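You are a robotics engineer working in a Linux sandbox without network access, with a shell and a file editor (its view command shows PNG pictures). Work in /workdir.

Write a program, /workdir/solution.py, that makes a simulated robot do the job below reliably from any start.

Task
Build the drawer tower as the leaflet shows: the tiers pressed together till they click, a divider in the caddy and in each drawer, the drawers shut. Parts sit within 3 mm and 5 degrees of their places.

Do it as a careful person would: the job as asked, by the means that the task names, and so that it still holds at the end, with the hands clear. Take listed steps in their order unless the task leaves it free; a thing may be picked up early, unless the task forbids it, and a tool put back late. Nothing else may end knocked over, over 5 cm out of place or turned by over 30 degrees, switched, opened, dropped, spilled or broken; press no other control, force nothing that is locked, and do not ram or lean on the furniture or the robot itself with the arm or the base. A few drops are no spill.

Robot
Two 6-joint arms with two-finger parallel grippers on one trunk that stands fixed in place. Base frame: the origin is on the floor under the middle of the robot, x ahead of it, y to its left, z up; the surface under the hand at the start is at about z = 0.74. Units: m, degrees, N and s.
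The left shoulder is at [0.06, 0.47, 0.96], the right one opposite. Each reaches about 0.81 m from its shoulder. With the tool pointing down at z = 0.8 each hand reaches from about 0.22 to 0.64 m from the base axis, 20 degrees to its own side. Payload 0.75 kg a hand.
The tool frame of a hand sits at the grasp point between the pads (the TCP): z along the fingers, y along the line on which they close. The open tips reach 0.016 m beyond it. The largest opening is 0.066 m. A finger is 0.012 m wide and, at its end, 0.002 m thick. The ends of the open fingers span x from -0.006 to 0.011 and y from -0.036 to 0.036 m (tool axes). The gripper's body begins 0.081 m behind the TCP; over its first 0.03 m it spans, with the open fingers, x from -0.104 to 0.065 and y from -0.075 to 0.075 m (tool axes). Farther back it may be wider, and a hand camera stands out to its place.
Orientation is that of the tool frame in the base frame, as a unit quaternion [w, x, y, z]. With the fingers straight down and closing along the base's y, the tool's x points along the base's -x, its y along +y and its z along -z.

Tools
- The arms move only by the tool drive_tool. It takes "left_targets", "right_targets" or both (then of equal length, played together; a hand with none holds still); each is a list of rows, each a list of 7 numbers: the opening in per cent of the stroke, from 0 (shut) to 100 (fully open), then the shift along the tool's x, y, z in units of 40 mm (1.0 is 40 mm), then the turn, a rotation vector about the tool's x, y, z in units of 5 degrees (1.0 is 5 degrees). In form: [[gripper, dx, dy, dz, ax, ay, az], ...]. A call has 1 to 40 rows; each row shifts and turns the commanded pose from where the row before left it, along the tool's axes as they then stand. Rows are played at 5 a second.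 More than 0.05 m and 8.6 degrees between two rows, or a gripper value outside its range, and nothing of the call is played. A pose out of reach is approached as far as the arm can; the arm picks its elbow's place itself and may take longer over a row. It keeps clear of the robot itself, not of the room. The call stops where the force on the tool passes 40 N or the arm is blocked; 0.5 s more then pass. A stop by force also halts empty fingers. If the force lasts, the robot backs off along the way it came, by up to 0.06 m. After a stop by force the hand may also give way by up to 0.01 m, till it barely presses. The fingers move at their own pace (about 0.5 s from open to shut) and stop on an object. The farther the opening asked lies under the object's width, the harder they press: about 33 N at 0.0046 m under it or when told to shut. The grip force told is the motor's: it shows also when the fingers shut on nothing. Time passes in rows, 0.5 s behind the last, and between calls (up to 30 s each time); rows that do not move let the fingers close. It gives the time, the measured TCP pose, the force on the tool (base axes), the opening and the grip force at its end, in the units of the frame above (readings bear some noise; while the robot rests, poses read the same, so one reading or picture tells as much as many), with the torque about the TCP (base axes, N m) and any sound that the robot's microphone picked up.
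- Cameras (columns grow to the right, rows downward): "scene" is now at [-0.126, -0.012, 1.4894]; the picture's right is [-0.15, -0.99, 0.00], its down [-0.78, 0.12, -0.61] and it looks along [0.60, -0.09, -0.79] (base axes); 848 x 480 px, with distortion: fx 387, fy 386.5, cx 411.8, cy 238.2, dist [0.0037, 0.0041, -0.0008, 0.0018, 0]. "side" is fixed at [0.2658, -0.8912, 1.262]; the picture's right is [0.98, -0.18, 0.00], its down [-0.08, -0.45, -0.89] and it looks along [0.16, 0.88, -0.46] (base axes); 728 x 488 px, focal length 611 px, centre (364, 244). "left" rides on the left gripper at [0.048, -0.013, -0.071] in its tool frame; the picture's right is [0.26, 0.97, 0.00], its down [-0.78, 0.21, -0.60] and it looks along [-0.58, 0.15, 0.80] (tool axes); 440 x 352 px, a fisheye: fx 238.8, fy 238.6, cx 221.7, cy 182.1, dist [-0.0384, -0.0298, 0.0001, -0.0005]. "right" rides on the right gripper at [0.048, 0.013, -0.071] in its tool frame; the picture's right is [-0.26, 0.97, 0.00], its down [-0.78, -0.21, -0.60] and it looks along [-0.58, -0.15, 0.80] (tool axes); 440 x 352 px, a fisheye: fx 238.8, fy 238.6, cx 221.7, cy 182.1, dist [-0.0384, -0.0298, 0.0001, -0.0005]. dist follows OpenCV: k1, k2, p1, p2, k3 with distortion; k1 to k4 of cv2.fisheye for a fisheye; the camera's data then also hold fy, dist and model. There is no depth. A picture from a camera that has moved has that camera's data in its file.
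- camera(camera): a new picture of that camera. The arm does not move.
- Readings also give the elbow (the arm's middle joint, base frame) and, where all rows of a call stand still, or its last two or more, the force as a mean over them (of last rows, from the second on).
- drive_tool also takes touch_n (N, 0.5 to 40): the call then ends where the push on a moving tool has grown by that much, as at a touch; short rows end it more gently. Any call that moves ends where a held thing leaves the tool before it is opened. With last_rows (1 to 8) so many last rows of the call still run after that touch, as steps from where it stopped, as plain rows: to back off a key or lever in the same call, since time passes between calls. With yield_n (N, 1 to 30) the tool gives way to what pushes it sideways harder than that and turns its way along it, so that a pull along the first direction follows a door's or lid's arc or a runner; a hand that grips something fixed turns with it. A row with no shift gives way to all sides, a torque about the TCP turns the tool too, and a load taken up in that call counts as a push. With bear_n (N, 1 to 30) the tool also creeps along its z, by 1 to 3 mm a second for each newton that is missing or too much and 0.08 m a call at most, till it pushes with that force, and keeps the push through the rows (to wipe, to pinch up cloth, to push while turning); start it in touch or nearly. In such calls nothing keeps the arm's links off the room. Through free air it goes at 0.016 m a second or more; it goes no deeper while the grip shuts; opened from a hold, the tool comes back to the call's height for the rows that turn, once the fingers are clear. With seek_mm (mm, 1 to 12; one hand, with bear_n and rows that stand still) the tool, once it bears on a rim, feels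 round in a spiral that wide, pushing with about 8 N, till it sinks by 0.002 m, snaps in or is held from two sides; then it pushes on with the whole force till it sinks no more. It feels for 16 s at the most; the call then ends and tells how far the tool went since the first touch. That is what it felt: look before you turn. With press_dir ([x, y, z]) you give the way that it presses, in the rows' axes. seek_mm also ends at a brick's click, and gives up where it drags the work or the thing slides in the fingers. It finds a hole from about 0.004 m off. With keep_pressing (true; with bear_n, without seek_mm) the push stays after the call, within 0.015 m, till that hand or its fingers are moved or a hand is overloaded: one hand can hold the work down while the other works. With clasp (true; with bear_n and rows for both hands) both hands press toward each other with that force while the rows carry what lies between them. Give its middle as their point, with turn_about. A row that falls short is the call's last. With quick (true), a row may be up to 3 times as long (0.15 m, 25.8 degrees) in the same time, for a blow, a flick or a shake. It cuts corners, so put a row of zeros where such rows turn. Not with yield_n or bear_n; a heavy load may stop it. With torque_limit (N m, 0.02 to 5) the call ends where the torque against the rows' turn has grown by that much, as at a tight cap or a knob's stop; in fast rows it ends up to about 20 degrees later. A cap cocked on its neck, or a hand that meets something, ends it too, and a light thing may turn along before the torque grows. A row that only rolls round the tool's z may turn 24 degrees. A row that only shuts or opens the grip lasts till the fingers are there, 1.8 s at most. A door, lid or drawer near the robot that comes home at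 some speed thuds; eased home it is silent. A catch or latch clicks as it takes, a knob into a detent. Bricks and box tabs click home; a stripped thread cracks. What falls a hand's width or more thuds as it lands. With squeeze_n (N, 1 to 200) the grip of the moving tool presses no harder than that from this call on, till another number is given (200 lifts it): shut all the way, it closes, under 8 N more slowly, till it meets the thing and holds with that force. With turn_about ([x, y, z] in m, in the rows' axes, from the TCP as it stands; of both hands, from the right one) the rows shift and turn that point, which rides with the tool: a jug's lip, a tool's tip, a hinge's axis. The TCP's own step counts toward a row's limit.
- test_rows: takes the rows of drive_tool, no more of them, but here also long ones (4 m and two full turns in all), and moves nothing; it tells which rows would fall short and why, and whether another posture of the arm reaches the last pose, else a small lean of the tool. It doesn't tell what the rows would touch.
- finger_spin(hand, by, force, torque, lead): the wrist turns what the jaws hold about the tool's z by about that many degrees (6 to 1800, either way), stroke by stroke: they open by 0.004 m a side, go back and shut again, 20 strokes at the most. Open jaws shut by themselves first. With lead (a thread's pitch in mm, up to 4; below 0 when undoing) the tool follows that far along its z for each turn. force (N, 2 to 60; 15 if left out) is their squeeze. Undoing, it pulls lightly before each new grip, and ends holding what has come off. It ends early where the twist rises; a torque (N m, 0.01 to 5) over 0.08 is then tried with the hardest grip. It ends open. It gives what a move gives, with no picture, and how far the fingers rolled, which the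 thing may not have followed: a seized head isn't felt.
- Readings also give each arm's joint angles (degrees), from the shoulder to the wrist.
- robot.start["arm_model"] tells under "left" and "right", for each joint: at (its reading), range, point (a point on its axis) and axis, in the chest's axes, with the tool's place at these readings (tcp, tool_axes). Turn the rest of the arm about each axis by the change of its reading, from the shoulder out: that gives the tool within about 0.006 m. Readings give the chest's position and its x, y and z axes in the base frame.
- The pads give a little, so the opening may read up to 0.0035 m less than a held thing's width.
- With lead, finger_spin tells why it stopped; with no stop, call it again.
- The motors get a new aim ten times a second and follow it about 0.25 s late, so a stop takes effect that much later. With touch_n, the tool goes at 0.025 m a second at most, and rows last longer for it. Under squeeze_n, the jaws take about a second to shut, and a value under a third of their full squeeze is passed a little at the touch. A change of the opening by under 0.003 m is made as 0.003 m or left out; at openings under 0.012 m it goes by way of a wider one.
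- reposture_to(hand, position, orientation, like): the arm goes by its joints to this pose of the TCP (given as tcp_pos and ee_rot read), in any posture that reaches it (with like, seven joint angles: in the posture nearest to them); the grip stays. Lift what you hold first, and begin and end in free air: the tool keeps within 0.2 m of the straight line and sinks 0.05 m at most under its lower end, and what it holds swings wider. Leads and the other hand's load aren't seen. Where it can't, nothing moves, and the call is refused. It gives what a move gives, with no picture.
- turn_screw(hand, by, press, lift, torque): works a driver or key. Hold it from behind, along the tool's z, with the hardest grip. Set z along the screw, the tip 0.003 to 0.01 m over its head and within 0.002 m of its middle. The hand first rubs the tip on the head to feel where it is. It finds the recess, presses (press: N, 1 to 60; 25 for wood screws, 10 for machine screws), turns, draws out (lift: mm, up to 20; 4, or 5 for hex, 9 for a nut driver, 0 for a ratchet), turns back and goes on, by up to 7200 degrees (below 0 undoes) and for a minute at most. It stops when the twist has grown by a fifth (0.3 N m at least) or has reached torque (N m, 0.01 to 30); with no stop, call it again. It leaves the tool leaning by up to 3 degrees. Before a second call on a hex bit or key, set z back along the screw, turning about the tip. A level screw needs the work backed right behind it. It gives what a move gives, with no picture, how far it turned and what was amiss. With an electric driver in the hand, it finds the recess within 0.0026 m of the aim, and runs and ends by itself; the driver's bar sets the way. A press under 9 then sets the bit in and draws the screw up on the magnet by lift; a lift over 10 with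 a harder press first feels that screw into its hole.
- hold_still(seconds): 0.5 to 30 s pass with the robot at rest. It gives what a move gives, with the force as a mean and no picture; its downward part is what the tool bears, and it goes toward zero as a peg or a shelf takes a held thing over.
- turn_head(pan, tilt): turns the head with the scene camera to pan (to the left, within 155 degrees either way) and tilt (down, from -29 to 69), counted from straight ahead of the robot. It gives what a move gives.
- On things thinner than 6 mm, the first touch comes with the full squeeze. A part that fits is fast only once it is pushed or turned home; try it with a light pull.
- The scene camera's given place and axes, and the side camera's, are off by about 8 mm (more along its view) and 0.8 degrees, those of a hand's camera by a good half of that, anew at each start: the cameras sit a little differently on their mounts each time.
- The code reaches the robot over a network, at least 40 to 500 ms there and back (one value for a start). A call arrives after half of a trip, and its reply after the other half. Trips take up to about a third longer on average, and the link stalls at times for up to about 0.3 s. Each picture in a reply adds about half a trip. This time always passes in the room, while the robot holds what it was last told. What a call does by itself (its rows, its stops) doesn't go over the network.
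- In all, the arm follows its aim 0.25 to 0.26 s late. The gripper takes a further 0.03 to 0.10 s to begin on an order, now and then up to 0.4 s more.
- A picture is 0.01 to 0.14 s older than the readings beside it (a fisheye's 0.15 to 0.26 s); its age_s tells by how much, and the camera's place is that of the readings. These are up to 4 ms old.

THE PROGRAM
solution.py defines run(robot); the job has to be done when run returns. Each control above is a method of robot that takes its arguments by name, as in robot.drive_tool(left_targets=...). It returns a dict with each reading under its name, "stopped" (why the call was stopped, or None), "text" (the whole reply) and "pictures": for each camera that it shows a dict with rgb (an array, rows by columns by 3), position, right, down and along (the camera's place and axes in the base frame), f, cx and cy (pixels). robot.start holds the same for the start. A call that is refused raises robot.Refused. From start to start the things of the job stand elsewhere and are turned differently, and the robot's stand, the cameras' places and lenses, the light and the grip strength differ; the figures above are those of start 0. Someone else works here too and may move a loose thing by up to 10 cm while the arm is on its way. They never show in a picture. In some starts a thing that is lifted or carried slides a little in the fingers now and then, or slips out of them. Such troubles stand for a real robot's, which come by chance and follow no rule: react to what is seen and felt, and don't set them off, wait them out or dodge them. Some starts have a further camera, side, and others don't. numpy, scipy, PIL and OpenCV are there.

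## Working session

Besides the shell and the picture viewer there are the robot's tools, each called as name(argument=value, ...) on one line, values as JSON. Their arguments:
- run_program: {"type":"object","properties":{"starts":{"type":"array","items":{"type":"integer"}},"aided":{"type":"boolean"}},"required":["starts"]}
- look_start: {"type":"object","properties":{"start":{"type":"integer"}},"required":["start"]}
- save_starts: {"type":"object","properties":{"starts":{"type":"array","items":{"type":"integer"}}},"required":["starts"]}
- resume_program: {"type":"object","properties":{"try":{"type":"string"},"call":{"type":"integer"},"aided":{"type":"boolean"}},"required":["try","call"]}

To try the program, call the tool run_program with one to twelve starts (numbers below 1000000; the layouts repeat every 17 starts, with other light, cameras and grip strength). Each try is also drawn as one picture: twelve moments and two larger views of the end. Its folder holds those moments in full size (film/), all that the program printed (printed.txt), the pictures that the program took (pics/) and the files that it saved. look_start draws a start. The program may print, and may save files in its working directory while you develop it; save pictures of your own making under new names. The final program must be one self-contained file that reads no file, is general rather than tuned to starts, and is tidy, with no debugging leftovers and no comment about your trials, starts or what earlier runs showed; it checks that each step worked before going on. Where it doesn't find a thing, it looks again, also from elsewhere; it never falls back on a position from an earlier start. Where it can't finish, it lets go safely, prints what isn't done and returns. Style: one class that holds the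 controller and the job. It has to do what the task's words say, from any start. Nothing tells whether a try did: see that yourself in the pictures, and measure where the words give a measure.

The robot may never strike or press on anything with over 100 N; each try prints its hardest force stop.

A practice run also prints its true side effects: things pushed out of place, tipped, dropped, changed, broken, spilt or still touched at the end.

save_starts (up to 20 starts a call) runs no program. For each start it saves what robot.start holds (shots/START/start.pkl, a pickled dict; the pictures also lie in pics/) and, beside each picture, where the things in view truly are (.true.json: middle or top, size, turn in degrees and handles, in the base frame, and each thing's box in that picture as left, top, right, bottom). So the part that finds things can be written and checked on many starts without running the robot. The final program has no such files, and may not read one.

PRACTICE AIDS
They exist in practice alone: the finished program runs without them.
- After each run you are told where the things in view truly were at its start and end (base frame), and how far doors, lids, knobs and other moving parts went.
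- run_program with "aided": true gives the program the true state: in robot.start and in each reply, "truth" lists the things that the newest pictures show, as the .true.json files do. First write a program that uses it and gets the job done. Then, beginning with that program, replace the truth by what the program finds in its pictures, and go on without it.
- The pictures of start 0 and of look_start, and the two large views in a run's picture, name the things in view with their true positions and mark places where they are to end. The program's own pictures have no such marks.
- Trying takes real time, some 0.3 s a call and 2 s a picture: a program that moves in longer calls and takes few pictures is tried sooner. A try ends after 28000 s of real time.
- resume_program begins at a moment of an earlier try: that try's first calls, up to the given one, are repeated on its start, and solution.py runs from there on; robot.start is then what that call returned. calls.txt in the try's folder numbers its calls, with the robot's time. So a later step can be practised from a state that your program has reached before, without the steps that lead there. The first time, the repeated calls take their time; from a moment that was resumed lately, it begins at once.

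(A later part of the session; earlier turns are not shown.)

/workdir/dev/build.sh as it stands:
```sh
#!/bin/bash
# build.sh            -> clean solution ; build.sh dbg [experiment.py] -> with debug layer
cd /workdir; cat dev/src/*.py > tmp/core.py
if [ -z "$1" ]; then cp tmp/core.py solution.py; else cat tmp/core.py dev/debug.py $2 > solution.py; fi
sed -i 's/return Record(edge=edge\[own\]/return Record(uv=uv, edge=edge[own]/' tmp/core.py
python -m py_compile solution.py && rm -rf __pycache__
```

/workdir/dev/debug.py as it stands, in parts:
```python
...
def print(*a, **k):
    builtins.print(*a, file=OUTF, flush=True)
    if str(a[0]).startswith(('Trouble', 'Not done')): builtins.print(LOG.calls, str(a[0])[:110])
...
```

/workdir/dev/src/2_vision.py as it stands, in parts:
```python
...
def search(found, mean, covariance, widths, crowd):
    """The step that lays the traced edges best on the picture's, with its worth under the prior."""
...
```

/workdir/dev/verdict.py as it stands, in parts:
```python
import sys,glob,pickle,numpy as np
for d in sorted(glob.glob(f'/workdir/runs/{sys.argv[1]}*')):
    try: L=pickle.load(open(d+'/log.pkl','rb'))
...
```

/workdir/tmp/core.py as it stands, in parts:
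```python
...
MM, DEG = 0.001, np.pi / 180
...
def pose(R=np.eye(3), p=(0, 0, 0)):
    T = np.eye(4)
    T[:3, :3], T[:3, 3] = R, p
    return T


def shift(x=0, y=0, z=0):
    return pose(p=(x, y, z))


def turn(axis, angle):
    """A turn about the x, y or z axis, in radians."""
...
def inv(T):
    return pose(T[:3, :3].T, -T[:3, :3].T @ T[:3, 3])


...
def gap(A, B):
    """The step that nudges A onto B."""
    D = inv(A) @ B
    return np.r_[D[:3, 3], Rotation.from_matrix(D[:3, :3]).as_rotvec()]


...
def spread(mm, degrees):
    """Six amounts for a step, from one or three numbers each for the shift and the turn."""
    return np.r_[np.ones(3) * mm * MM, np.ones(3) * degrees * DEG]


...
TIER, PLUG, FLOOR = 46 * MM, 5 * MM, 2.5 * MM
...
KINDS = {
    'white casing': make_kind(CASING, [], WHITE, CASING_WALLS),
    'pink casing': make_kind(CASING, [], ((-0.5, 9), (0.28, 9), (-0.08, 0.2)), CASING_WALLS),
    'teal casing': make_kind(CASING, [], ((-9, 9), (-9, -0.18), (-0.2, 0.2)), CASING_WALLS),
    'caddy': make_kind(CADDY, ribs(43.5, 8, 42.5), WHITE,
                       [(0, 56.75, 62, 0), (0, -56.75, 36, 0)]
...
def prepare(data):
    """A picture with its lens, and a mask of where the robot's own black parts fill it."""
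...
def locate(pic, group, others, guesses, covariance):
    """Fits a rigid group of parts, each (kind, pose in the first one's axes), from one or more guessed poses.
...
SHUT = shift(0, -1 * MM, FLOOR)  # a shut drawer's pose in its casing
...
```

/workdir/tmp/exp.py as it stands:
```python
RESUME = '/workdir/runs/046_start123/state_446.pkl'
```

run_program(starts=[152,153,154,155,156,157,158,159,160,161,162,163])

```text
start 152: the program ran to its end; ended at 1325 s after 586 calls; force stops 0; side effects: none; picture: runs/049_start152/film.png
truly, at the start (base frame, m): small cream drawer middle [0.311, 0.215, 0.773], turned -113.0 degrees; low purple divider middle [0.411, 0.228, 0.767], turned -88.0 degrees; small cream drawer middle [0.261, 0.413, 0.773], turned 70.0 degrees; low purple divider middle [0.459, 0.23, 0.767], turned -88.0 degrees; small cream drawer middle [0.446, 0.402, 0.773], turned -174.0 degrees; low purple divider middle [0.507, 0.232, 0.767], turned -88.0 degrees; tall yellow divider middle [0.474, -0.08, 0.776], turned -88.0 degrees; pink casing middle [0.349, -0.324, 0.775], turned -179.0 degrees; teal casing middle [0.359, -0.139, 0.778], turned -124.0 degrees; white brush caddy middle [0.53, -0.232, 0.786], turned 138.0 degrees; white casing middle [0.422, 0.073, 0.778], turned -88.0 degrees; grey work board middle [0.377, 0.071, 0.752], turned -88.0 degrees; drawer tower leaflet middle [0.731, 0.16, 0.873], turned -77.0 degrees
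truly, at the end (base frame, m): small cream drawer middle [0.285, 0.015, 0.781], turned 179.0 degrees; low purple divider middle [0.285, 0.002, 0.778], turned -1.0 degrees; small cream drawer middle [0.285, 0.015, 0.827], turned 179.0 degrees; low purple divider middle [0.285, 0.002, 0.825], turned -1.0 degrees; small cream drawer middle [0.286, 0.015, 0.873], turned 180.0 degrees; low purple divider middle [0.286, 0.002, 0.871], turned 0.0 degrees; tall yellow divider middle [0.285, -0.005, 0.922], turned 180.0 degrees; pink casing middle [0.285, 0.002, 0.825], turned 179.0 degrees; teal casing middle [0.285, 0.002, 0.871], turned 180.0 degrees; white brush caddy middle [0.285, 0.002, 0.925], turned 180.0 degrees

start 153: the program ran to its end; ended at 1699 s after 856 calls; force stops 0; side effects: none; picture: runs/049_start153/film.png
truly, at the start (base frame, m): small cream drawer middle [0.388, 0.112, 0.773], turned 83.0 degrees; low purple divider middle [0.501, 0.124, 0.767], turned -102.0 degrees; small cream drawer middle [0.435, 0.315, 0.773], turned 81.0 degrees; low purple divider middle [0.548, 0.114, 0.767], turned -102.0 degrees; small cream drawer middle [0.578, 0.276, 0.773], turned 172.0 degrees; low purple divider middle [0.595, 0.104, 0.767], turned -102.0 degrees; tall yellow divider middle [0.486, -0.19, 0.776], turned -102.0 degrees; pink casing middle [0.319, -0.362, 0.778], turned -40.0 degrees; teal casing middle [0.36, -0.165, 0.778], turned 60.0 degrees; white brush caddy middle [0.483, -0.411, 0.786], turned -19.0 degrees; grey work board middle [0.43, -0.02, 0.752], turned -102.0 degrees; white casing middle [0.474, -0.029, 0.778], turned -102.0 degrees
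truly, at the end (base frame, m): small cream drawer middle [0.341, -0.01, 0.781], turned 165.0 degrees; low purple divider middle [0.338, -0.023, 0.778], turned -15.0 degrees; small cream drawer middle [0.341, -0.01, 0.827], turned 166.0 degrees; low purple divider middle [0.338, -0.023, 0.825], turned -14.0 degrees; small cream drawer middle [0.34, -0.01, 0.873], turned 166.0 degrees; low purple divider middle [0.337, -0.023, 0.871], turned -14.0 degrees; tall yellow divider middle [0.336, -0.03, 0.922], turned 166.0 degrees; pink casing middle [0.338, -0.023, 0.825], turned 166.0 degrees; teal casing middle [0.338, -0.023, 0.871], turned 166.0 degrees; white brush caddy middle [0.338, -0.023, 0.925], turned 166.0 degrees
Trouble: the white casing has slipped out of the fingers.
Trouble: the drawer 2 is not where it should be.
Trouble: the drawer 2 has slipped out of the fingers.
Trouble: the caddy sits on the rim of the teal casing.

start 154: the program ran to its end; ended at 1298 s after 698 calls; force stops 0; side effects: none; picture: runs/049_start154/film.png
truly, at the start (base frame, m): small cream drawer middle [0.367, 0.158, 0.773], turned 152.0 degrees; low purple divider middle [0.518, 0.12, 0.767], turned -100.0 degrees; small cream drawer middle [0.428, 0.347, 0.773], turned 65.0 degrees; low purple divider middle [0.565, 0.111, 0.767], turned -100.0 degrees; small cream drawer middle [0.593, 0.277, 0.773], turned 61.0 degrees; low purple divider middle [0.612, 0.103, 0.767], turned -100.0 degrees; tall yellow divider middle [0.512, -0.194, 0.776], turned -100.0 degrees; pink casing middle [0.318, -0.393, 0.776], turned -155.0 degrees; teal casing middle [0.338, -0.044, 0.778], turned -107.0 degrees; white brush caddy middle [0.513, -0.393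, 0.786], turned 35.0 degrees; grey work board middle [0.451, -0.026, 0.752], turned -100.0 degrees; white casing middle [0.495, -0.034, 0.778], turned -100.0 degrees
truly, at the end (base frame, m): small cream drawer middle [0.357, -0.016, 0.781], turned 177.0 degrees; low purple divider middle [0.357, -0.03, 0.778], turned -3.0 degrees; small cream drawer middle [0.356, -0.016, 0.827], turned 178.0 degrees; low purple divider middle [0.356, -0.029, 0.825], turned -2.0 degrees; small cream drawer middle [0.356, -0.016, 0.873], turned 178.0 degrees; low purple divider middle [0.356, -0.029, 0.871], turned -2.0 degrees; tall yellow divider middle [0.356, -0.036, 0.922], turned 178.0 degrees; pink casing middle [0.357, -0.029, 0.825], turned 178.0 degrees; teal casing middle [0.357, -0.029, 0.871], turned 178.0 degrees; white brush caddy middle [0.357, -0.029, 0.925], turned 178.0 degrees

start 155: the program ran to its end; ended at 1564 s after 826 calls; force stops 0; side effects: none; picture: runs/049_start155/film.png
truly, at the start (base frame, m): small cream drawer middle [0.378, 0.095, 0.773], turned -124.0 degrees; low purple divider middle [0.536, 0.103, 0.767], turned -104.0 degrees; small cream drawer middle [0.465, 0.338, 0.773], turned 25.0 degrees; low purple divider middle [0.582, 0.092, 0.767], turned -104.0 degrees; small cream drawer middle [0.613, 0.228, 0.773], turned -102.0 degrees; low purple divider middle [0.629, 0.08, 0.767], turned -104.0 degrees; tall yellow divider middle [0.51, -0.21, 0.776], turned -104.0 degrees; pink casing middle [0.286, -0.363, 0.778], turned -122.0 degrees; teal casing middle [0.326, -0.151, 0.778], turned 170.0 degrees; white brush caddy middle [0.5, -0.425, 0.786], turned -144.0 degrees; grey work board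 middle [0.46, -0.038, 0.752], turned -104.0 degrees; white casing middle [0.504, -0.049, 0.778], turned -104.0 degrees
truly, at the end (base frame, m): small cream drawer middle [0.365, -0.029, 0.781], turned 169.0 degrees; low purple divider middle [0.363, -0.042, 0.778], turned -11.0 degrees; small cream drawer middle [0.365, -0.029, 0.873], turned 169.0 degrees; low purple divider middle [0.361, -0.042, 0.825], turned -11.0 degrees; small cream drawer middle [0.364, -0.029, 0.827], turned 169.0 degrees; low purple divider middle [0.363, -0.042, 0.871], turned -11.0 degrees; tall yellow divider middle [0.361, -0.049, 0.922], turned 169.0 degrees; pink casing middle [0.362, -0.042, 0.825], turned 169.0 degrees; teal casing middle [0.362, -0.042, 0.871], turned 169.0 degrees; white brush caddy middle [0.362, -0.042, 0.925], turned 169.0 degrees
Trouble: the drawer 2 is not where it should be.
Trouble: the teal casing sits on the rim of the pink casing.
Trouble: the teal casing sits on the rim of the pink casing.

start 156: the program ran to its end; ended at 1239 s after 668 calls; force stops 0; side effects: none; picture: runs/049_start156/film.png
truly, at the start (base frame, m): small cream drawer middle [0.343, 0.215, 0.773], turned -84.0 degrees; low purple divider middle [0.467, 0.212, 0.767], turned -87.0 degrees; small cream drawer middle [0.293, 0.39, 0.773], turned 173.0 degrees; low purple divider middle [0.514, 0.215, 0.767], turned -87.0 degrees; small cream drawer middle [0.487, 0.414, 0.773], turned -14.0 degrees; low purple divider middle [0.562, 0.217, 0.767], turned -87.0 degrees; tall yellow divider middle [0.533, -0.095, 0.776], turned -87.0 degrees; pink casing middle [0.345, -0.244, 0.778], turned 99.0 degrees; teal casing middle [0.325,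 0.047, 0.778], turned 161.0 degrees; white brush caddy middle [0.632, -0.264, 0.784], turned -169.0 degrees; grey work board middle [0.435, 0.055, 0.752], turned -87.0 degrees; white casing middle [0.48, 0.058, 0.778], turned -87.0 degrees
truly, at the end (base frame, m): small cream drawer middle [0.347, -0.016, 0.781], turned 178.0 degrees; low purple divider middle [0.347, -0.029, 0.778], turned -2.0 degrees; small cream drawer middle [0.347, -0.016, 0.827], turned 177.0 degrees; low purple divider middle [0.345, -0.057, 0.812], turned -1.0 degrees; small cream drawer middle [0.347, -0.016, 0.873], turned 177.0 degrees; low purple divider middle [0.346, -0.029, 0.871], turned -3.0 degrees; tall yellow divider middle [0.346, -0.036, 0.922], turned 178.0 degrees; pink casing middle [0.347, -0.028, 0.825], turned 177.0 degrees; teal casing middle [0.347, -0.028, 0.871], turned 177.0 degrees; white brush caddy middle [0.347, -0.028, 0.925], turned 177.0 degrees
Trouble: the teal casing sits on the rim of the pink casing.

start 157: the program ran to its end; ended at 1435 s after 716 calls; force stops 0; side effects: none; picture: runs/049_start157/film.png
truly, at the start (base frame, m): small cream drawer middle [0.431, 0.183, 0.773], turned -89.0 degrees; low purple divider middle [0.553, 0.169, 0.767], turned -92.0 degrees; small cream drawer middle [0.426, 0.362, 0.773], turned 139.0 degrees; low purple divider middle [0.601, 0.167, 0.767], turned -92.0 degrees; small cream drawer middle [0.591, 0.404, 0.77], turned -169.0 degrees; low purple divider middle [0.649, 0.165, 0.767], turned -92.0 degrees; tall yellow divider middle [0.59, -0.143, 0.776], turned -92.0 degrees; pink casing middle [0.383, -0.272, 0.778], turned -178.0 degrees; teal casing middle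 [0.405, -0.03, 0.778], turned -69.0 degrees; white brush caddy middle [0.582, -0.323, 0.786], turned -144.0 degrees; grey work board middle [0.507, 0.016, 0.752], turned -92.0 degrees; white casing middle [0.552, 0.014, 0.778], turned -92.0 degrees
truly, at the end (base frame, m): small cream drawer middle [0.414, -0.009, 0.781], turned 176.0 degrees; low purple divider middle [0.413, -0.022, 0.778], turned -4.0 degrees; small cream drawer middle [0.414, -0.008, 0.827], turned 176.0 degrees; low purple divider middle [0.413, -0.021, 0.825], turned -4.0 degrees; small cream drawer middle [0.414, -0.008, 0.873], turned 176.0 degrees; low purple divider middle [0.413, -0.021, 0.871], turned -4.0 degrees; tall yellow divider middle [0.413, -0.03, 0.922], turned 176.0 degrees; pink casing middle [0.414, -0.022, 0.825], turned 176.0 degrees; teal casing middle [0.414, -0.022, 0.871], turned 176.0 degrees; white brush caddy middle [0.414, -0.022, 0.925], turned 176.0 degrees
Trouble: the white casing has slipped out of the fingers.
Trouble: the drawer 2 is not where it should be.

start 158: the program ran to its end; ended at 1260 s after 688 calls; force stops 0; side effects: none; picture: runs/049_start158/film.png
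truly, at the start (base frame, m): small cream drawer middle [0.374, 0.13, 0.773], turned -12.0 degrees; low purple divider middle [0.512, 0.231, 0.767], turned -98.0 degrees; small cream drawer middle [0.394, 0.407, 0.773], turned 129.0 degrees; low purple divider middle [0.559, 0.224, 0.767], turned -98.0 degrees; small cream drawer middle [0.574, 0.363, 0.773], turned -96.0 degrees; low purple divider middle [0.607, 0.218, 0.767], turned -98.0 degrees; tall yellow divider middle [0.52, -0.083, 0.776], turned -98.0 degrees; pink casing middle [0.313, -0.205, 0.778], turned 89.0 degrees; teal casing middle [0.33, -0.046, 0.778], turned -42.0 degrees; white brush caddy middle [0.533, -0.284, 0.786], turned -161.0 degrees; grey work board middle [0.452, 0.082, 0.752], turned -98.0 degrees; white casing middle [0.496, 0.076, 0.778], turned -98.0 degrees
truly, at the end (base frame, m): small cream drawer middle [0.34, -0.022, 0.781], turned 179.0 degrees; low purple divider middle [0.34, -0.035, 0.778], turned -1.0 degrees; small cream drawer middle [0.34, -0.022, 0.827], turned 179.0 degrees; low purple divider middle [0.34, -0.035, 0.825], turned -1.0 degrees; small cream drawer middle [0.34, -0.022, 0.873], turned 179.0 degrees; low purple divider middle [0.34, -0.035, 0.871], turned -1.0 degrees; tall yellow divider middle [0.34, -0.042, 0.922], turned 180.0 degrees; pink casing middle [0.341, -0.035, 0.825], turned 179.0 degrees; teal casing middle [0.341, -0.035, 0.871], turned 179.0 degrees; white brush caddy middle [0.341, -0.035, 0.925], turned 180.0 degrees
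Trouble: the teal casing is not where it should be.
Trouble: the pink casing sits on the rim of the white casing.

start 159: the program ran to its end; ended at 1544 s after 761 calls; force stops 0; side effects: none; picture: runs/049_start159/film.png
truly, at the start (base frame, m): small cream drawer middle [0.389, 0.204, 0.773], turned -90.0 degrees; low purple divider middle [0.512, 0.188, 0.767], turned -93.0 degrees; small cream drawer middle [0.371, 0.428, 0.771], turned -122.0 degrees; low purple divider middle [0.56, 0.185, 0.767], turned -93.0 degrees; small cream drawer middle [0.556, 0.34, 0.773], turned 29.0 degrees; low purple divider middle [0.608, 0.182, 0.767], turned -93.0 degrees; tall yellow divider middle [0.544, -0.125, 0.776], turned -93.0 degrees; pink casing middle [0.472, -0.352, 0.776], turned 15.0 degrees; teal casing middle [0.37, -0.103, 0.778], turned 4.0 degrees; white brush caddy middle [0.632, -0.317, 0.783], turned 138.0 degrees; grey work board middle [0.463, 0.035, 0.752], turned -93.0 degrees; white casing middle [0.508, 0.033, 0.778], turned -93.0 degrees
truly, at the end (base frame, m): small cream drawer middle [0.37, -0.016, 0.781], turned 179.0 degrees; low purple divider middle [0.37, -0.029, 0.778], turned -1.0 degrees; small cream drawer middle [0.369, -0.016, 0.873], turned 179.0 degrees; low purple divider middle [0.369, -0.029, 0.825], turned 179.0 degrees; small cream drawer middle [0.369, -0.016, 0.827], turned 179.0 degrees; low purple divider middle [0.369, -0.029, 0.871], turned -1.0 degrees; tall yellow divider middle [0.369, -0.037, 0.922], turned 179.0 degrees; pink casing middle [0.37, -0.029, 0.825], turned 179.0 degrees; teal casing middle [0.37, -0.029, 0.871], turned 179.0 degrees; white brush caddy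 middle [0.37, -0.029, 0.925], turned 179.0 degrees
Trouble: the purple divider 2 has slid in the fingers.
Trouble: the purple divider 2 has slid in the fingers.
Trouble: the teal casing sits on the rim of the pink casing.

start 160: the program ran to its end; ended at 1106 s after 620 calls; force stops 0; side effects: none; picture: runs/049_start160/film.png
truly, at the start (base frame, m): small cream drawer middle [0.344, 0.114, 0.773], turned -52.0 degrees; low purple divider middle [0.487, 0.178, 0.767], turned -89.0 degrees; small cream drawer middle [0.316, 0.382, 0.773], turned 15.0 degrees; low purple divider middle [0.535, 0.179, 0.767], turned -89.0 degrees; small cream drawer middle [0.518, 0.413, 0.77], turned -84.0 degrees; low purple divider middle [0.583, 0.18, 0.767], turned -89.0 degrees; tall yellow divider middle [0.542, -0.131, 0.776], turned -89.0 degrees; pink casing middle [0.399, -0.286, 0.778], turned -152.0 degrees; teal casing middle [0.415, -0.125, 0.778], turned 152.0 degrees; white brush caddy middle [0.591, -0.342, 0.786], turned 63.0 degrees; grey work board middle [0.45, 0.022, 0.752], turned -89.0 degrees; white casing middle [0.495, 0.023, 0.778], turned -89.0 degrees; towel middle [0.787, 0.479, 0.766], its own corners [[0.794, 0.386, 0.743], [0.849, 0.475, 0.743], [0.838, 0.592, 0.743], [0.735, 0.4, 0.773]], 20% lying open
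truly, at the end (base frame, m): small cream drawer middle [0.358, -0.038, 0.781], turned -172.0 degrees; low purple divider middle [0.36, -0.051, 0.778], turned 8.0 degrees; small cream drawer middle [0.359, -0.038, 0.827], turned -172.0 degrees; low purple divider middle [0.361, -0.051, 0.825], turned 8.0 degrees; small cream drawer middle [0.358, -0.038, 0.873], turned -172.0 degrees; low purple divider middle [0.36, -0.051, 0.871], turned 8.0 degrees; tall yellow divider middle [0.361, -0.058, 0.922], turned -172.0 degrees; pink casing middle [0.36, -0.05, 0.825], turned -172.0 degrees; teal casing middle [0.36, -0.05, 0.871], turned -172.0 degrees; white brush caddy middle [0.36, -0.05, 0.925], turned -172.0 degrees

start 161: the program ran to its end; ended at 1285 s after 690 calls; force stops 0; side effects: none; picture: runs/049_start161/film.png
truly, at the start (base frame, m): small cream drawer middle [0.394, 0.185, 0.773], turned -129.0 degrees; low purple divider middle [0.514, 0.198, 0.767], turned -87.0 degrees; small cream drawer middle [0.402, 0.386, 0.773], turned -177.0 degrees; low purple divider middle [0.562, 0.2, 0.767], turned -87.0 degrees; small cream drawer middle [0.589, 0.341, 0.773], turned 105.0 degrees; low purple divider middle [0.61, 0.203, 0.767], turned -87.0 degrees; tall yellow divider middle [0.578, -0.109, 0.776], turned -87.0 degrees; pink casing middle [0.485, -0.273, 0.778], turned -110.0 degrees; teal casing middle [0.393, -0.054, 0.778], turned 92.0 degrees; white brush caddy middle [0.617, -0.286, 0.786], turned -176.0 degrees; grey work board middle [0.481, 0.042, 0.752], turned -87.0 degrees; white casing middle [0.526, 0.044, 0.778], turned -87.0 degrees
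truly, at the end (base frame, m): small cream drawer middle [0.385, -0.017, 0.781], turned 180.0 degrees; low purple divider middle [0.385, -0.031, 0.778], turned 0.0 degrees; small cream drawer middle [0.385, -0.017, 0.827], turned 180.0 degrees; low purple divider middle [0.385, -0.03, 0.825], turned 0.0 degrees; small cream drawer middle [0.385, -0.017, 0.873], turned 180.0 degrees; low purple divider middle [0.385, -0.03, 0.871], turned 0.0 degrees; tall yellow divider middle [0.385, -0.038, 0.922], turned 180.0 degrees; pink casing middle [0.386, -0.03, 0.825], turned 180.0 degrees; teal casing middle [0.386, -0.03, 0.871], turned 180.0 degrees; white brush caddy middle [0.386, -0.03, 0.925], turned 180.0 degrees
Trouble: the drawer 1 is not where it should be.

start 162: the program ran to its end; ended at 1350 s after 732 calls; force stops 0; side effects: none; picture: runs/049_start162/film.png
truly, at the start (base frame, m): small cream drawer middle [0.451, 0.153, 0.773], turned 12.0 degrees; low purple divider middle [0.525, 0.178, 0.767], turned -89.0 degrees; small cream drawer middle [0.384, 0.406, 0.771], turned 117.0 degrees; low purple divider middle [0.573, 0.178, 0.767], turned -89.0 degrees; small cream drawer middle [0.568, 0.318, 0.773], turned -87.0 degrees; low purple divider middle [0.621, 0.179, 0.767], turned -89.0 degrees; tall yellow divider middle [0.58, -0.132, 0.776], turned -89.0 degrees; pink casing middle [0.483, -0.364, 0.776], turned -162.0 degrees; teal casing middle [0.417, -0.119, 0.778], turned -97.0 degrees; white brush caddy middle [0.659, -0.316, 0.786], turned 81.0 degrees; grey work board middle [0.488, 0.022, 0.752], turned -89.0 degrees; white casing middle [0.533, 0.023, 0.778], turned -89.0 degrees
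truly, at the end (base frame, m): small cream drawer middle [0.398, -0.002, 0.781], turned 168.0 degrees; low purple divider middle [0.396, -0.015, 0.778], turned 168.0 degrees; small cream drawer middle [0.398, -0.002, 0.873], turned 168.0 degrees; low purple divider middle [0.396, -0.015, 0.825], turned -12.0 degrees; small cream drawer middle [0.399, -0.002, 0.827], turned 168.0 degrees; tall yellow divider middle [0.394, -0.022, 0.922], turned 168.0 degrees; pink casing middle [0.395, -0.015, 0.825], turned 168.0 degrees; teal casing middle [0.395, -0.015, 0.871], turned 168.0 degrees; white brush caddy middle [0.395, -0.015, 0.925], turned 168.0 degrees
Trouble: the purple divider 2 has slid in the fingers.
Trouble: the pink casing sits on the rim of the white casing.

start 163: the program ran to its end; ended at 1404 s after 721 calls; force stops 0; side effects: none; picture: runs/049_start163/film.png
truly, at the start (base frame, m): small cream drawer middle [0.392, 0.094, 0.773], turned -146.0 degrees; low purple divider middle [0.535, 0.18, 0.767], turned -90.0 degrees; small cream drawer middle [0.441, 0.34, 0.773], turned -45.0 degrees; low purple divider middle [0.583, 0.18, 0.767], turned -90.0 degrees; small cream drawer middle [0.601, 0.415, 0.769], turned 93.0 degrees; low purple divider middle [0.631, 0.18, 0.767], turned -90.0 degrees; tall yellow divider middle [0.585, -0.13, 0.776], turned -90.0 degrees; pink casing middle [0.402, -0.366, 0.775], turned -111.0 degrees; teal casing middle [0.394, -0.091, 0.778], turned 71.0 degrees; white brush caddy middle [0.603, -0.358, 0.785], turned 15.0 degrees; grey work board middle [0.495, 0.025, 0.752], turned -90.0 degrees; white casing middle [0.54, 0.025, 0.778], turned -90.0 degrees
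truly, at the end (base frame, m): small cream drawer middle [0.394, -0.017, 0.781], turned 180.0 degrees; low purple divider middle [0.394, -0.03, 0.778], turned 0.0 degrees; small cream drawer middle [0.394, -0.017, 0.827], turned 180.0 degrees; low purple divider middle [0.394, -0.031, 0.825], turned 0.0 degrees; small cream drawer middle [0.394, -0.017, 0.873], turned 180.0 degrees; low purple divider middle [0.393, -0.03, 0.871], turned 0.0 degrees; tall yellow divider middle [0.394, -0.038, 0.922], turned 180.0 degrees; pink casing middle [0.394, -0.03, 0.825], turned 180.0 degrees; teal casing middle [0.394, -0.03, 0.871], turned 180.0 degrees; white brush caddy middle [0.394, -0.03, 0.925], turned 180.0 degrees
Trouble: the drawer 1 is not where it should be.
Trouble: the pink casing sits on the rim of the white casing.
```

```bash
cd /workdir; ls runs/049_start156; ls runs/049_start156/pics | grep png | tr '\n' ' '; echo; sed -n 1,5p runs/049_start156/calls.txt | cut -c1-200
```

```text
calls.txt
film
film.png
pics
printed.txt
solution.py
000_left.png 000_right.png 000_scene.png 000_side.png 005_scene.png 008_left.png 011_left.png 014_right.png 018_right.png 021_right.png 024_left.png 026_left.png 029_right.png 031_left.png 034_left.png 037_left.png 039_left.png 042_left.png 047_scene.png 050_right.png 052_right.png 075_right.png 078_left.png 080_left.png 102_left.png 106_scene.png 108_left.png 110_left.png 122_right.png 125_right.png 129_right.png 135_right.png 144_right.png 147_right.png 149_right.png 163_scene.png 165_left.png 167_left.png 178_right.png 181_right.png 182_left.png 185_right.png 186_left.png 187_left.png 191_right.png 192_left.png 200_right.png 201_left.png 204_right.png 205_left.png 213_right.png 224_scene.png 226_right.png 228_right.png 239_left.png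 241_left.png 244_left.png 248_left.png 257_left.png 272_scene.png 274_left.png 276_left.png 286_right.png 289_right.png 292_right.png 297_right.png 304_right.png 307_right.png 309_right.png 323_scene.png 325_left.png 327_left.png 337_right.png 339_right.png 340_left.png 345_right.png 346_left.png 347_left.png 353_right.png 354_left.png 359_right.png 360_left.png 362_right.png 363_left.png 371_right.png 380_scene.png 382_right.png 384_right.png 394_left.png 397_left.png 399_left.png 402_left.png 411_left.png 414_scene.png 416_right.png 418_right.png 420_right.png 430_left.png 433_left.png 436_left.png 440_left.png 448_left.png 465_scene.png 467_left.png 469_left.png 479_right.png 481_right.png 484_right.png 492_right.png 498_right.png 500_right.png 502_right.png 505_right.png 510_right.png 513_right.png 515_right.png 530_scene.png 532_left.png 534_left.png 544_right.png 546_right.png 547_left.png 551_right.png 552_left.png 553_left.png 560_right.png 561_left.png 565_right.png 566_left.png 568_right.png 569_left.png 576_right.png 586_scene.png 587_scene.png 589_right.png 591_right.png 601_left.png 603_left.png 606_left.png 609_left.png 621_left.png 636_scene.png 638_right.png 640_right.png 651_left.png 653_left.png 654_right.png 658_left.png 659_right.png 666_left.png 667_right.png 672_left.png 673_right.png 685_left.png 688_scene.png 690_left.png 713_left.png 
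1 1.3 s turn_head
2 3.5 s drive_tool
3 11.3 s drive_tool
4 11.7 s camera
5 26.2 s drive_tool
```

View /workdir/runs/049_start156/film.png

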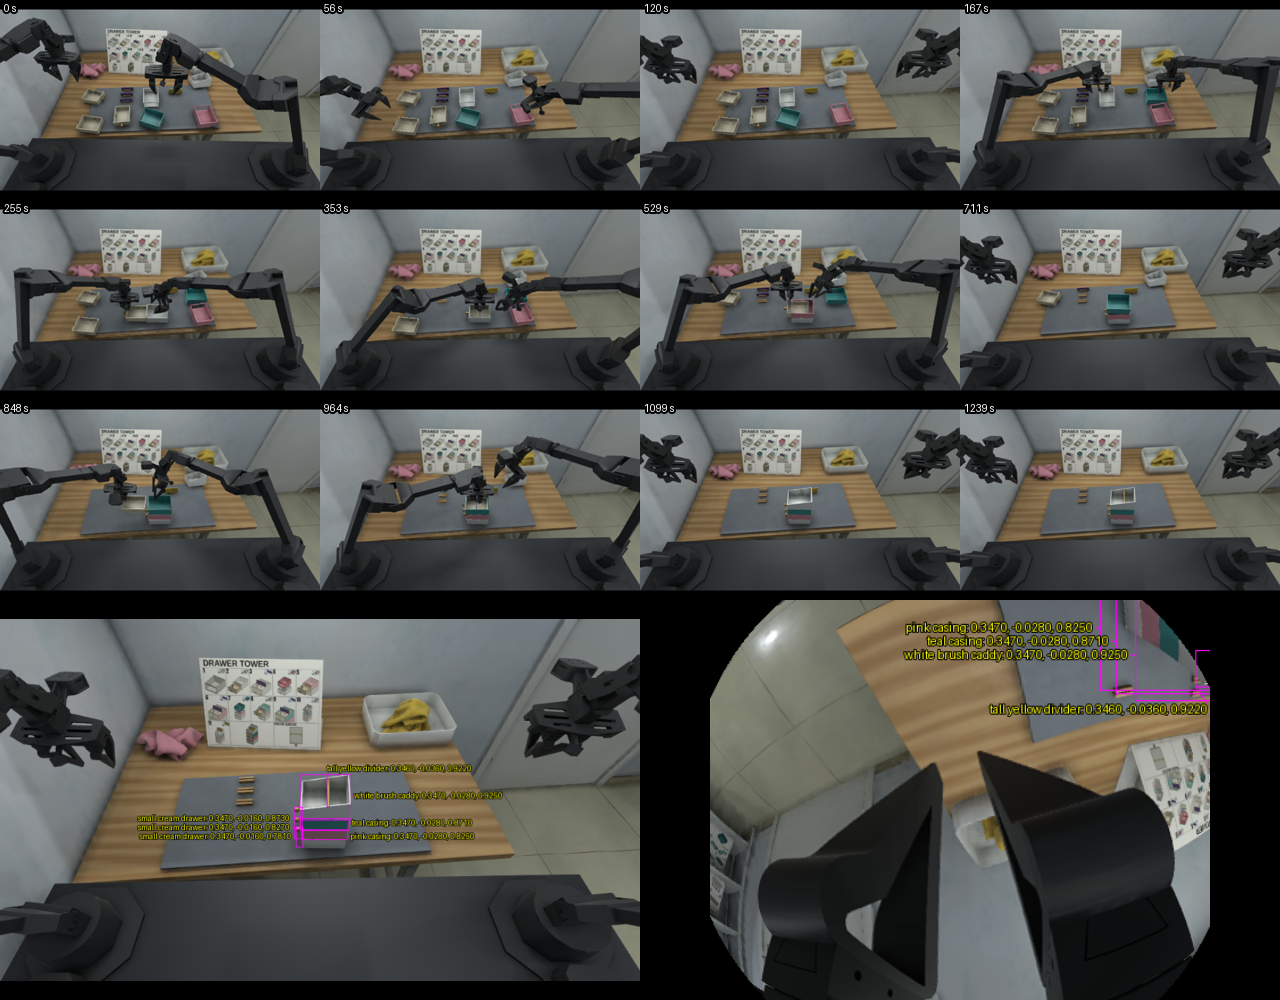

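```bash
cd /workdir && cat > dev/pics.py <<'EOF'
"""pics.py RUN a b [cols] -> tmp/pics.png: the program's pictures of calls a..b (or a list)."""
import sys,glob,os,cv2,numpy as np
d=sorted(glob.glob(f'/workdir/runs/{sys.argv[1]}*'),key=len)[0]
fs=sorted(glob.glob(d+'/pics/*.png'),key=lambda f:int(os.path.basename(f).split('_')[0]))
num=lambda f:int(os.path.basename(f).split('_')[0])
if ',' in sys.argv[2]: fs=[f for f in fs if str(num(f)) in sys.argv[2].split(',')]; cols=int(sys.argv[3]) if len(sys.argv)>3 else 3
else: fs=[f for f in fs if int(sys.argv[2])<=num(f)<=int(sys.argv[3])]; cols=int(sys.argv[4]) if len(sys.argv)>4 else 3
ts=[]
for f in fs:
    im=cv2.imread(f)
    if 'scene' in f: im=cv2.resize(im[130:306,320:540],(440,352),interpolation=cv2.INTER_CUBIC)
    im=np.clip(im*(150/np.percentile(im.max(2),70)),0,255).astype(np.uint8)
    cv2.putText(im,os.path.basename(f)[:-4],(3,14),0,.5,(0,255,255),1);ts.append(im)
cols=min(cols,len(ts));ts+=[np.zeros_like(ts[0])]*(-len(ts)%cols)
cv2.imwrite('/workdir/tmp/pics.png',np.vstack([np.hstack(ts[i:i+cols]) for i in range(0,len(ts),cols)]))
EOF
python dev/pics.py 049_start156 346 380
```

```text
(no output)
```

View /workdir/tmp/pics.png

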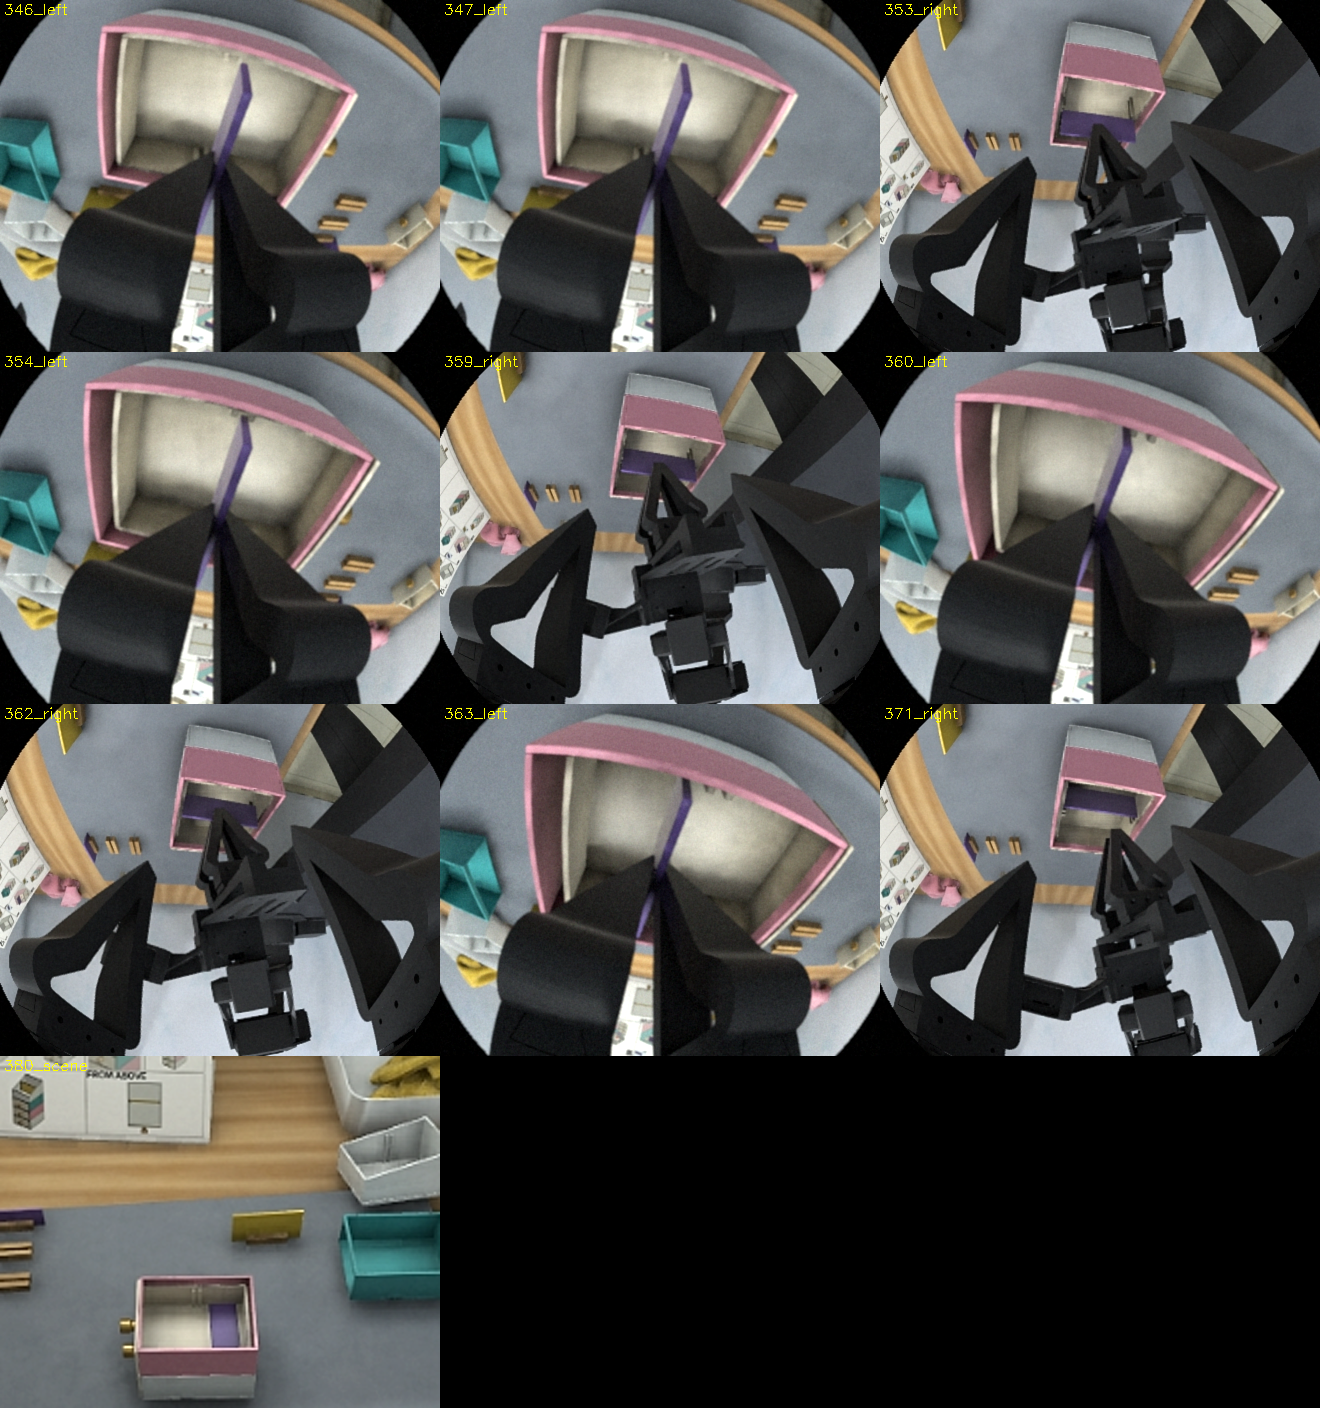

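```bash
cd /workdir && cat > tmp/ribstat.py <<'EOF'
import glob,re
for f in sorted(glob.glob('/workdir/runs/04[78]*/dbg.txt')):
    L=open(f).read().split('\n'); out=[]; inside=False; rels=[]
    for l in L:
        if l.startswith('- ') and 'fit_divider' in l: inside=True; rels=[]; box=l.split("'")[1]
        if inside and l.startswith('> '): rels.append(re.search(r'\[(.*?)\]',l).group(1).split())
        if inside and 'release' in l:
            inside=False; out.append(f"{box[:1]}n{len(rels)} y {rels[-2][1]}>{rels[-1][1]} rx{rels[-1][3]}")
    print(f[-16:-8],' | '.join(out))
EOF
python tmp/ribstat.py; cat dev/resume.sh; cat dev/st.py
```

```text
start123 
start136 dn5 y -2.6>-2. rx-6.5 | dn5 y 2.>2. rx-0.3 | dn5 y 1.8>1.8 rx-0.6 | cn4 y 10.2>7.5 rx0.6
start137 dn6 y 1.6>1.7 rx0.4 | dn5 y 1.7>1.7 rx-0.2 | dn5 y 1.7>1.7 rx0.1 | cn5 y 11.1>7.2 rx0.3
start138 dn5 y 1.8>1.8 rx-0.2 | dn5 y 1.3>1.9 rx-0.1 | dn5 y 1.9>1.9 rx-0.3 | cn4 y 10.8>7.4 rx0.4
start140 dn17 y 3.9>4.1 rx-0.6 | dn5 y 1.9>1.8 rx0.3 | dn5 y 1.4>1.9 rx-0.7 | cn4 y 10.3>7.4 rx0.2
start142 dn5 y 1.7>1.8 rx0.3 | dn5 y 1.9>1.9 rx-0.4 | dn5 y 1.9>1.9 rx-0.2 | cn4 y 9.8>7.3 rx0.3
start143 dn5 y -3.7>1.9 rx-1.1 | dn5 y 1.7>1.7 rx-0.1 | dn5 y 1.6>2. rx0.8 | cn4 y 10.5>7.6 rx-0.2
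start146 dn5 y 0.3>1.2 rx-1.7 | dn5 y 1.4>1.8 rx-0.5 | dn5 y 2.1>2. rx-0.4 | cn4 y 11.>7.3 rx0.4
start147 dn5 y 1.7>1.8 rx0.2 | dn5 y 1.6>1.7 rx-0.3 | dn5 y 1.9>1.8 rx-0.5 | cn4 y 9.5>7.5 rx0.4
start148 dn5 y 1.4>1.9 rx-0. | dn5 y 1.5>1.6 rx0.2 | dn5 y 1.6>1.7 rx0.3 | cn4 y 11.1>7.7 rx-0.3
start149 dn5 y 1.8>1.8 rx-0.1 | dn5 y 1.8>1.8 rx-0.3 | dn5 y 1.>1.9 rx-0.9 | cn4 y 10.8>7.6 rx-0.
start150 dn5 y 1.7>1.7 rx0. | dn5 y 1.5>1.7 rx-0.1 | dn5 y 1.6>1.9 rx-0.1 | cn4 y 10.7>8.6 rx0.6
start151 dn5 y 1.9>2. rx-0.3 | dn5 y 0.9>1.3 rx-0. | dn10 y 3.>1.9 rx-0.7 | cn4 y 10.3>7.3 rx-0.3
#!/bin/bash
# resume.sh RUN CALL [extra python line]  -> debug build that restores that checkpoint
cd /workdir; echo "RESUME = '$(ls -d /workdir/runs/$1* | head -1)/state_$2.pkl'" > tmp/exp.py; echo -e "$3" >> tmp/exp.py; dev/build.sh dbg tmp/exp.py
import sys,pickle,glob; sys.path.insert(0,'/workdir/tmp')
from core import *
np.set_printoptions(precision=1,suppress=True,linewidth=200)
def state(run,call):
    b=TowerBuilder.__new__(TowerBuilder); b.__dict__.update(pickle.load(open(f'/workdir/runs/{run}/state_{call}.pkl','rb')))
    for n in b.nodes.values(): n.kind=KINDS.get(n.sort)
    if not hasattr(b,'backdrop'): b.backdrop=b.place('board')@shift(y=0.3)
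    return b
```

```bash
cd /workdir && cat runs/049_start156/pics/363_left.json | head -c 600; echo; cat > tmp/off.py <<'EOF'
import sys,json; sys.path.insert(0,'/workdir/tmp')
from core import *
np.set_printoptions(precision=1,suppress=True,linewidth=200)
def load(run,n):
    d=json.load(open(f'/workdir/runs/{run}/pics/{n}.json')); d['rgb']=cv2.imread(f'/workdir/runs/{run}/pics/{n}.png')[...,::-1]; return prepare(d)
if __name__=='__main__':
  for n,z in (('346_left',48),('354_left',35),('360_left',22),('363_left',20),('359_right',22),('362_right',20),('371_right',2.5)):
    pic=load('049_start156',n)
    T=inv(pic.read)@shift(.347,-.028,.804)@turn('z',177*DEG)
    grp=[(KINDS['pink casing'],pose()),(KINDS['white casing'],shift(z=-TIER))]
    f=max((locate(pic,grp,[(KINDS['drawer'],T@SHUT)][:0],[T],np.diag(spread(10,4)**2)) for _ in range(3)),key=lambda f:f.score)
    oth=[(k,f.T@l) for k,l in grp]
    dr=locate(pic,[(KINDS['drawer'],pose())],oth,[f.T@shift(y=-6*MM)@SHUT],np.diag(spread([1,10,1],1)**2))
    sh=locate(pic,[(KINDS['shut drawer'],pose())],oth,[f.T@shift(y=-6*MM)@SHUT],np.diag(spread([1,10,1],1)**2))
    dv=locate(pic,[(KINDS['purple divider'],pose())],oth,[f.T@SHUT@shift(0,3*MM,z*MM)],np.diag(spread([2,6,3],2)**2))
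    print(n,'%.2f'%f.score,*[f"| {g.score:.2f}/{g.size:.0f} {gap(f.T@SHUT,g.T)/spread(1,1)}" if g else None for g in (dr,sh,dv)])
EOF
python tmp/off.py
```

```text
{"position": [0.2962, -0.0287, 0.9139], "right": [-0.3144, 0.9466, -0.0722], "down": [0.6409, 0.2676, 0.7195], "along": [0.7003, 0.1799, -0.6908], "f": 238.8, "cx": 221.7, "cy": 182.1, "fy": 238.6, "dist": [-0.0384, -0.0298, 0.0001, -0.0005], "model": "fisheye", "age_s": 0.18}
346_left 0.66 | 0.53/69 [ 0.4 -0.2 -1.3  0.5 -0.2 -0.1] | 0.71/6 [ 0.   0.6 -0.1  0.   0.   0. ] | 0.76/34 [ 0.5 -2.8 47.6 -0.9  0.3 -0.7]
354_left 0.62 | 0.60/58 [ 0.8 -2.2 -1.6  1.3 -0.1 -0.6] | 0.89/21 [ 0.1  6.  -0.2  0.1 -0.3 -0.4] | 0.71/36 [-0.4 -1.2 34.3  0.7  1.6 -1.1]
360_left 0.62 | 0.72/61 [-0.4 -4.4 -1.3 -1.1  0.3  0. ] | 0.81/14 [ 0.1 -3.3 -0.   0.   0.   0.1] | 0.50/30 [ 0.9  2.9 21.  -0.7  0.5 -0.3]
363_left 0.64 | 0.76/68 [ 0.3 -5.3  0.9 -0.1  0.2 -0.1] | 0.85/24 [-0.4 -6.5  0.1 -0.   0.1 -0. ] | 0.35/31 [ 0.   0.2 20.1  1.5 -0.7 -0.1]
359_right 0.70 | 0.47/19 [-1.3 -3.8 -0.1  0.1 -0.7  0.1] | 0.46/2 [ 0.  -1.1 -0.1  0.1 -0.  -0. ] | 0.79/22 [ 0.7  3.2 20.5 -0.7 -0.8 -1.1]
362_right 0.70 | 0.38/16 [-0.5 -3.5  0.7  0.  -0.4 -0.5] | 0.28/1 [ 0.  -5.1 -0.   0.  -0.  -0. ] | 0.70/15 [ 0.3  8.7 17.  -0.5 -0.7 -1. ]
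371_right 0.69 | 0.48/20 [-1.1 -3.9  0.2  0.2 -0.6 -0.3] | 0.48/2 [ 0.  -2.9 -0.1  0.  -0.1 -0. ] | 0.77/20 [ 1.2  6.5  2.3 -1.  -0.1 -0.1]
```

```bash
cd /workdir && grep -l "divider.*slipped out" runs/*/printed.txt; echo; for r in 04{0,1,2,3,4,5,6,7,8,9}; do echo $r $(ls -d runs/${r}_* | wc -l) notdone $(grep -l "Not done" runs/${r}_*/printed.txt | wc -l); done; cat runs/04[2-9]_*/printed.txt | grep Trouble | sed 's/^[0-9]* //; s/ [0-9] / /' | cut -c1-70 | sort | uniq -c | sort -rn | head -40
```

```text
runs/018_start2/printed.txt
runs/034_start62/printed.txt
runs/036_start80/printed.txt

040 3 notdone 0
041 2 notdone 0
042 12 notdone 12
043 1 notdone 0
044 1 notdone 0
045 1 notdone 0
046 12 notdone 4
047 1 notdone 0
048 12 notdone 0
049 12 notdone 0
     53 Trouble: the caddy does not click.
     29 Trouble: the left arm stopped: stopped in row (left hand): the force o
     22 Trouble: the right arm finds no free way.
     18 Trouble: the right arm stopped: stopped in row (right hand): the force
     12 Trouble: the left arm finds no free way.
     10 Trouble: the drawer is not where it should be.
      9 Trouble: the teal casing sits on the rim of the pink casing.
      9 Trouble: the pink casing sits on the rim of the white casing.
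      8 Trouble: the purple divider does not go into its slots.
      8 Trouble: the caddy is nowhere to be found.
      5 Trouble: the purple divider has slid in the fingers.
      3 Trouble: the white casing has slipped out of the fingers.
      3 Trouble: the teal casing is not where it should be.
      2 Trouble: the teal casing has slipped out of the fingers.
      2 Trouble: the caddy sits on the rim of the teal casing.
      2 Trouble: a caddy is nowhere to be found.
      1 Trouble: the yellow divider has slid in the fingers.
      1 Trouble: the white casing is nowhere to be found.
      1 Trouble: the teal casing has slid in the fingers.
      1 Trouble: the pink casing is not where it should be.
      1 Trouble: the pink casing has slipped out of the fingers.
      1 Trouble: the pink casing has slid in the fingers.
      1 Trouble: the left arm stopped: stopped in row 12 (left hand): the forc
      1 Trouble: the drawer has slipped out of the fingers.
      1 Trouble: the caddy has slipped out of the fingers.
```

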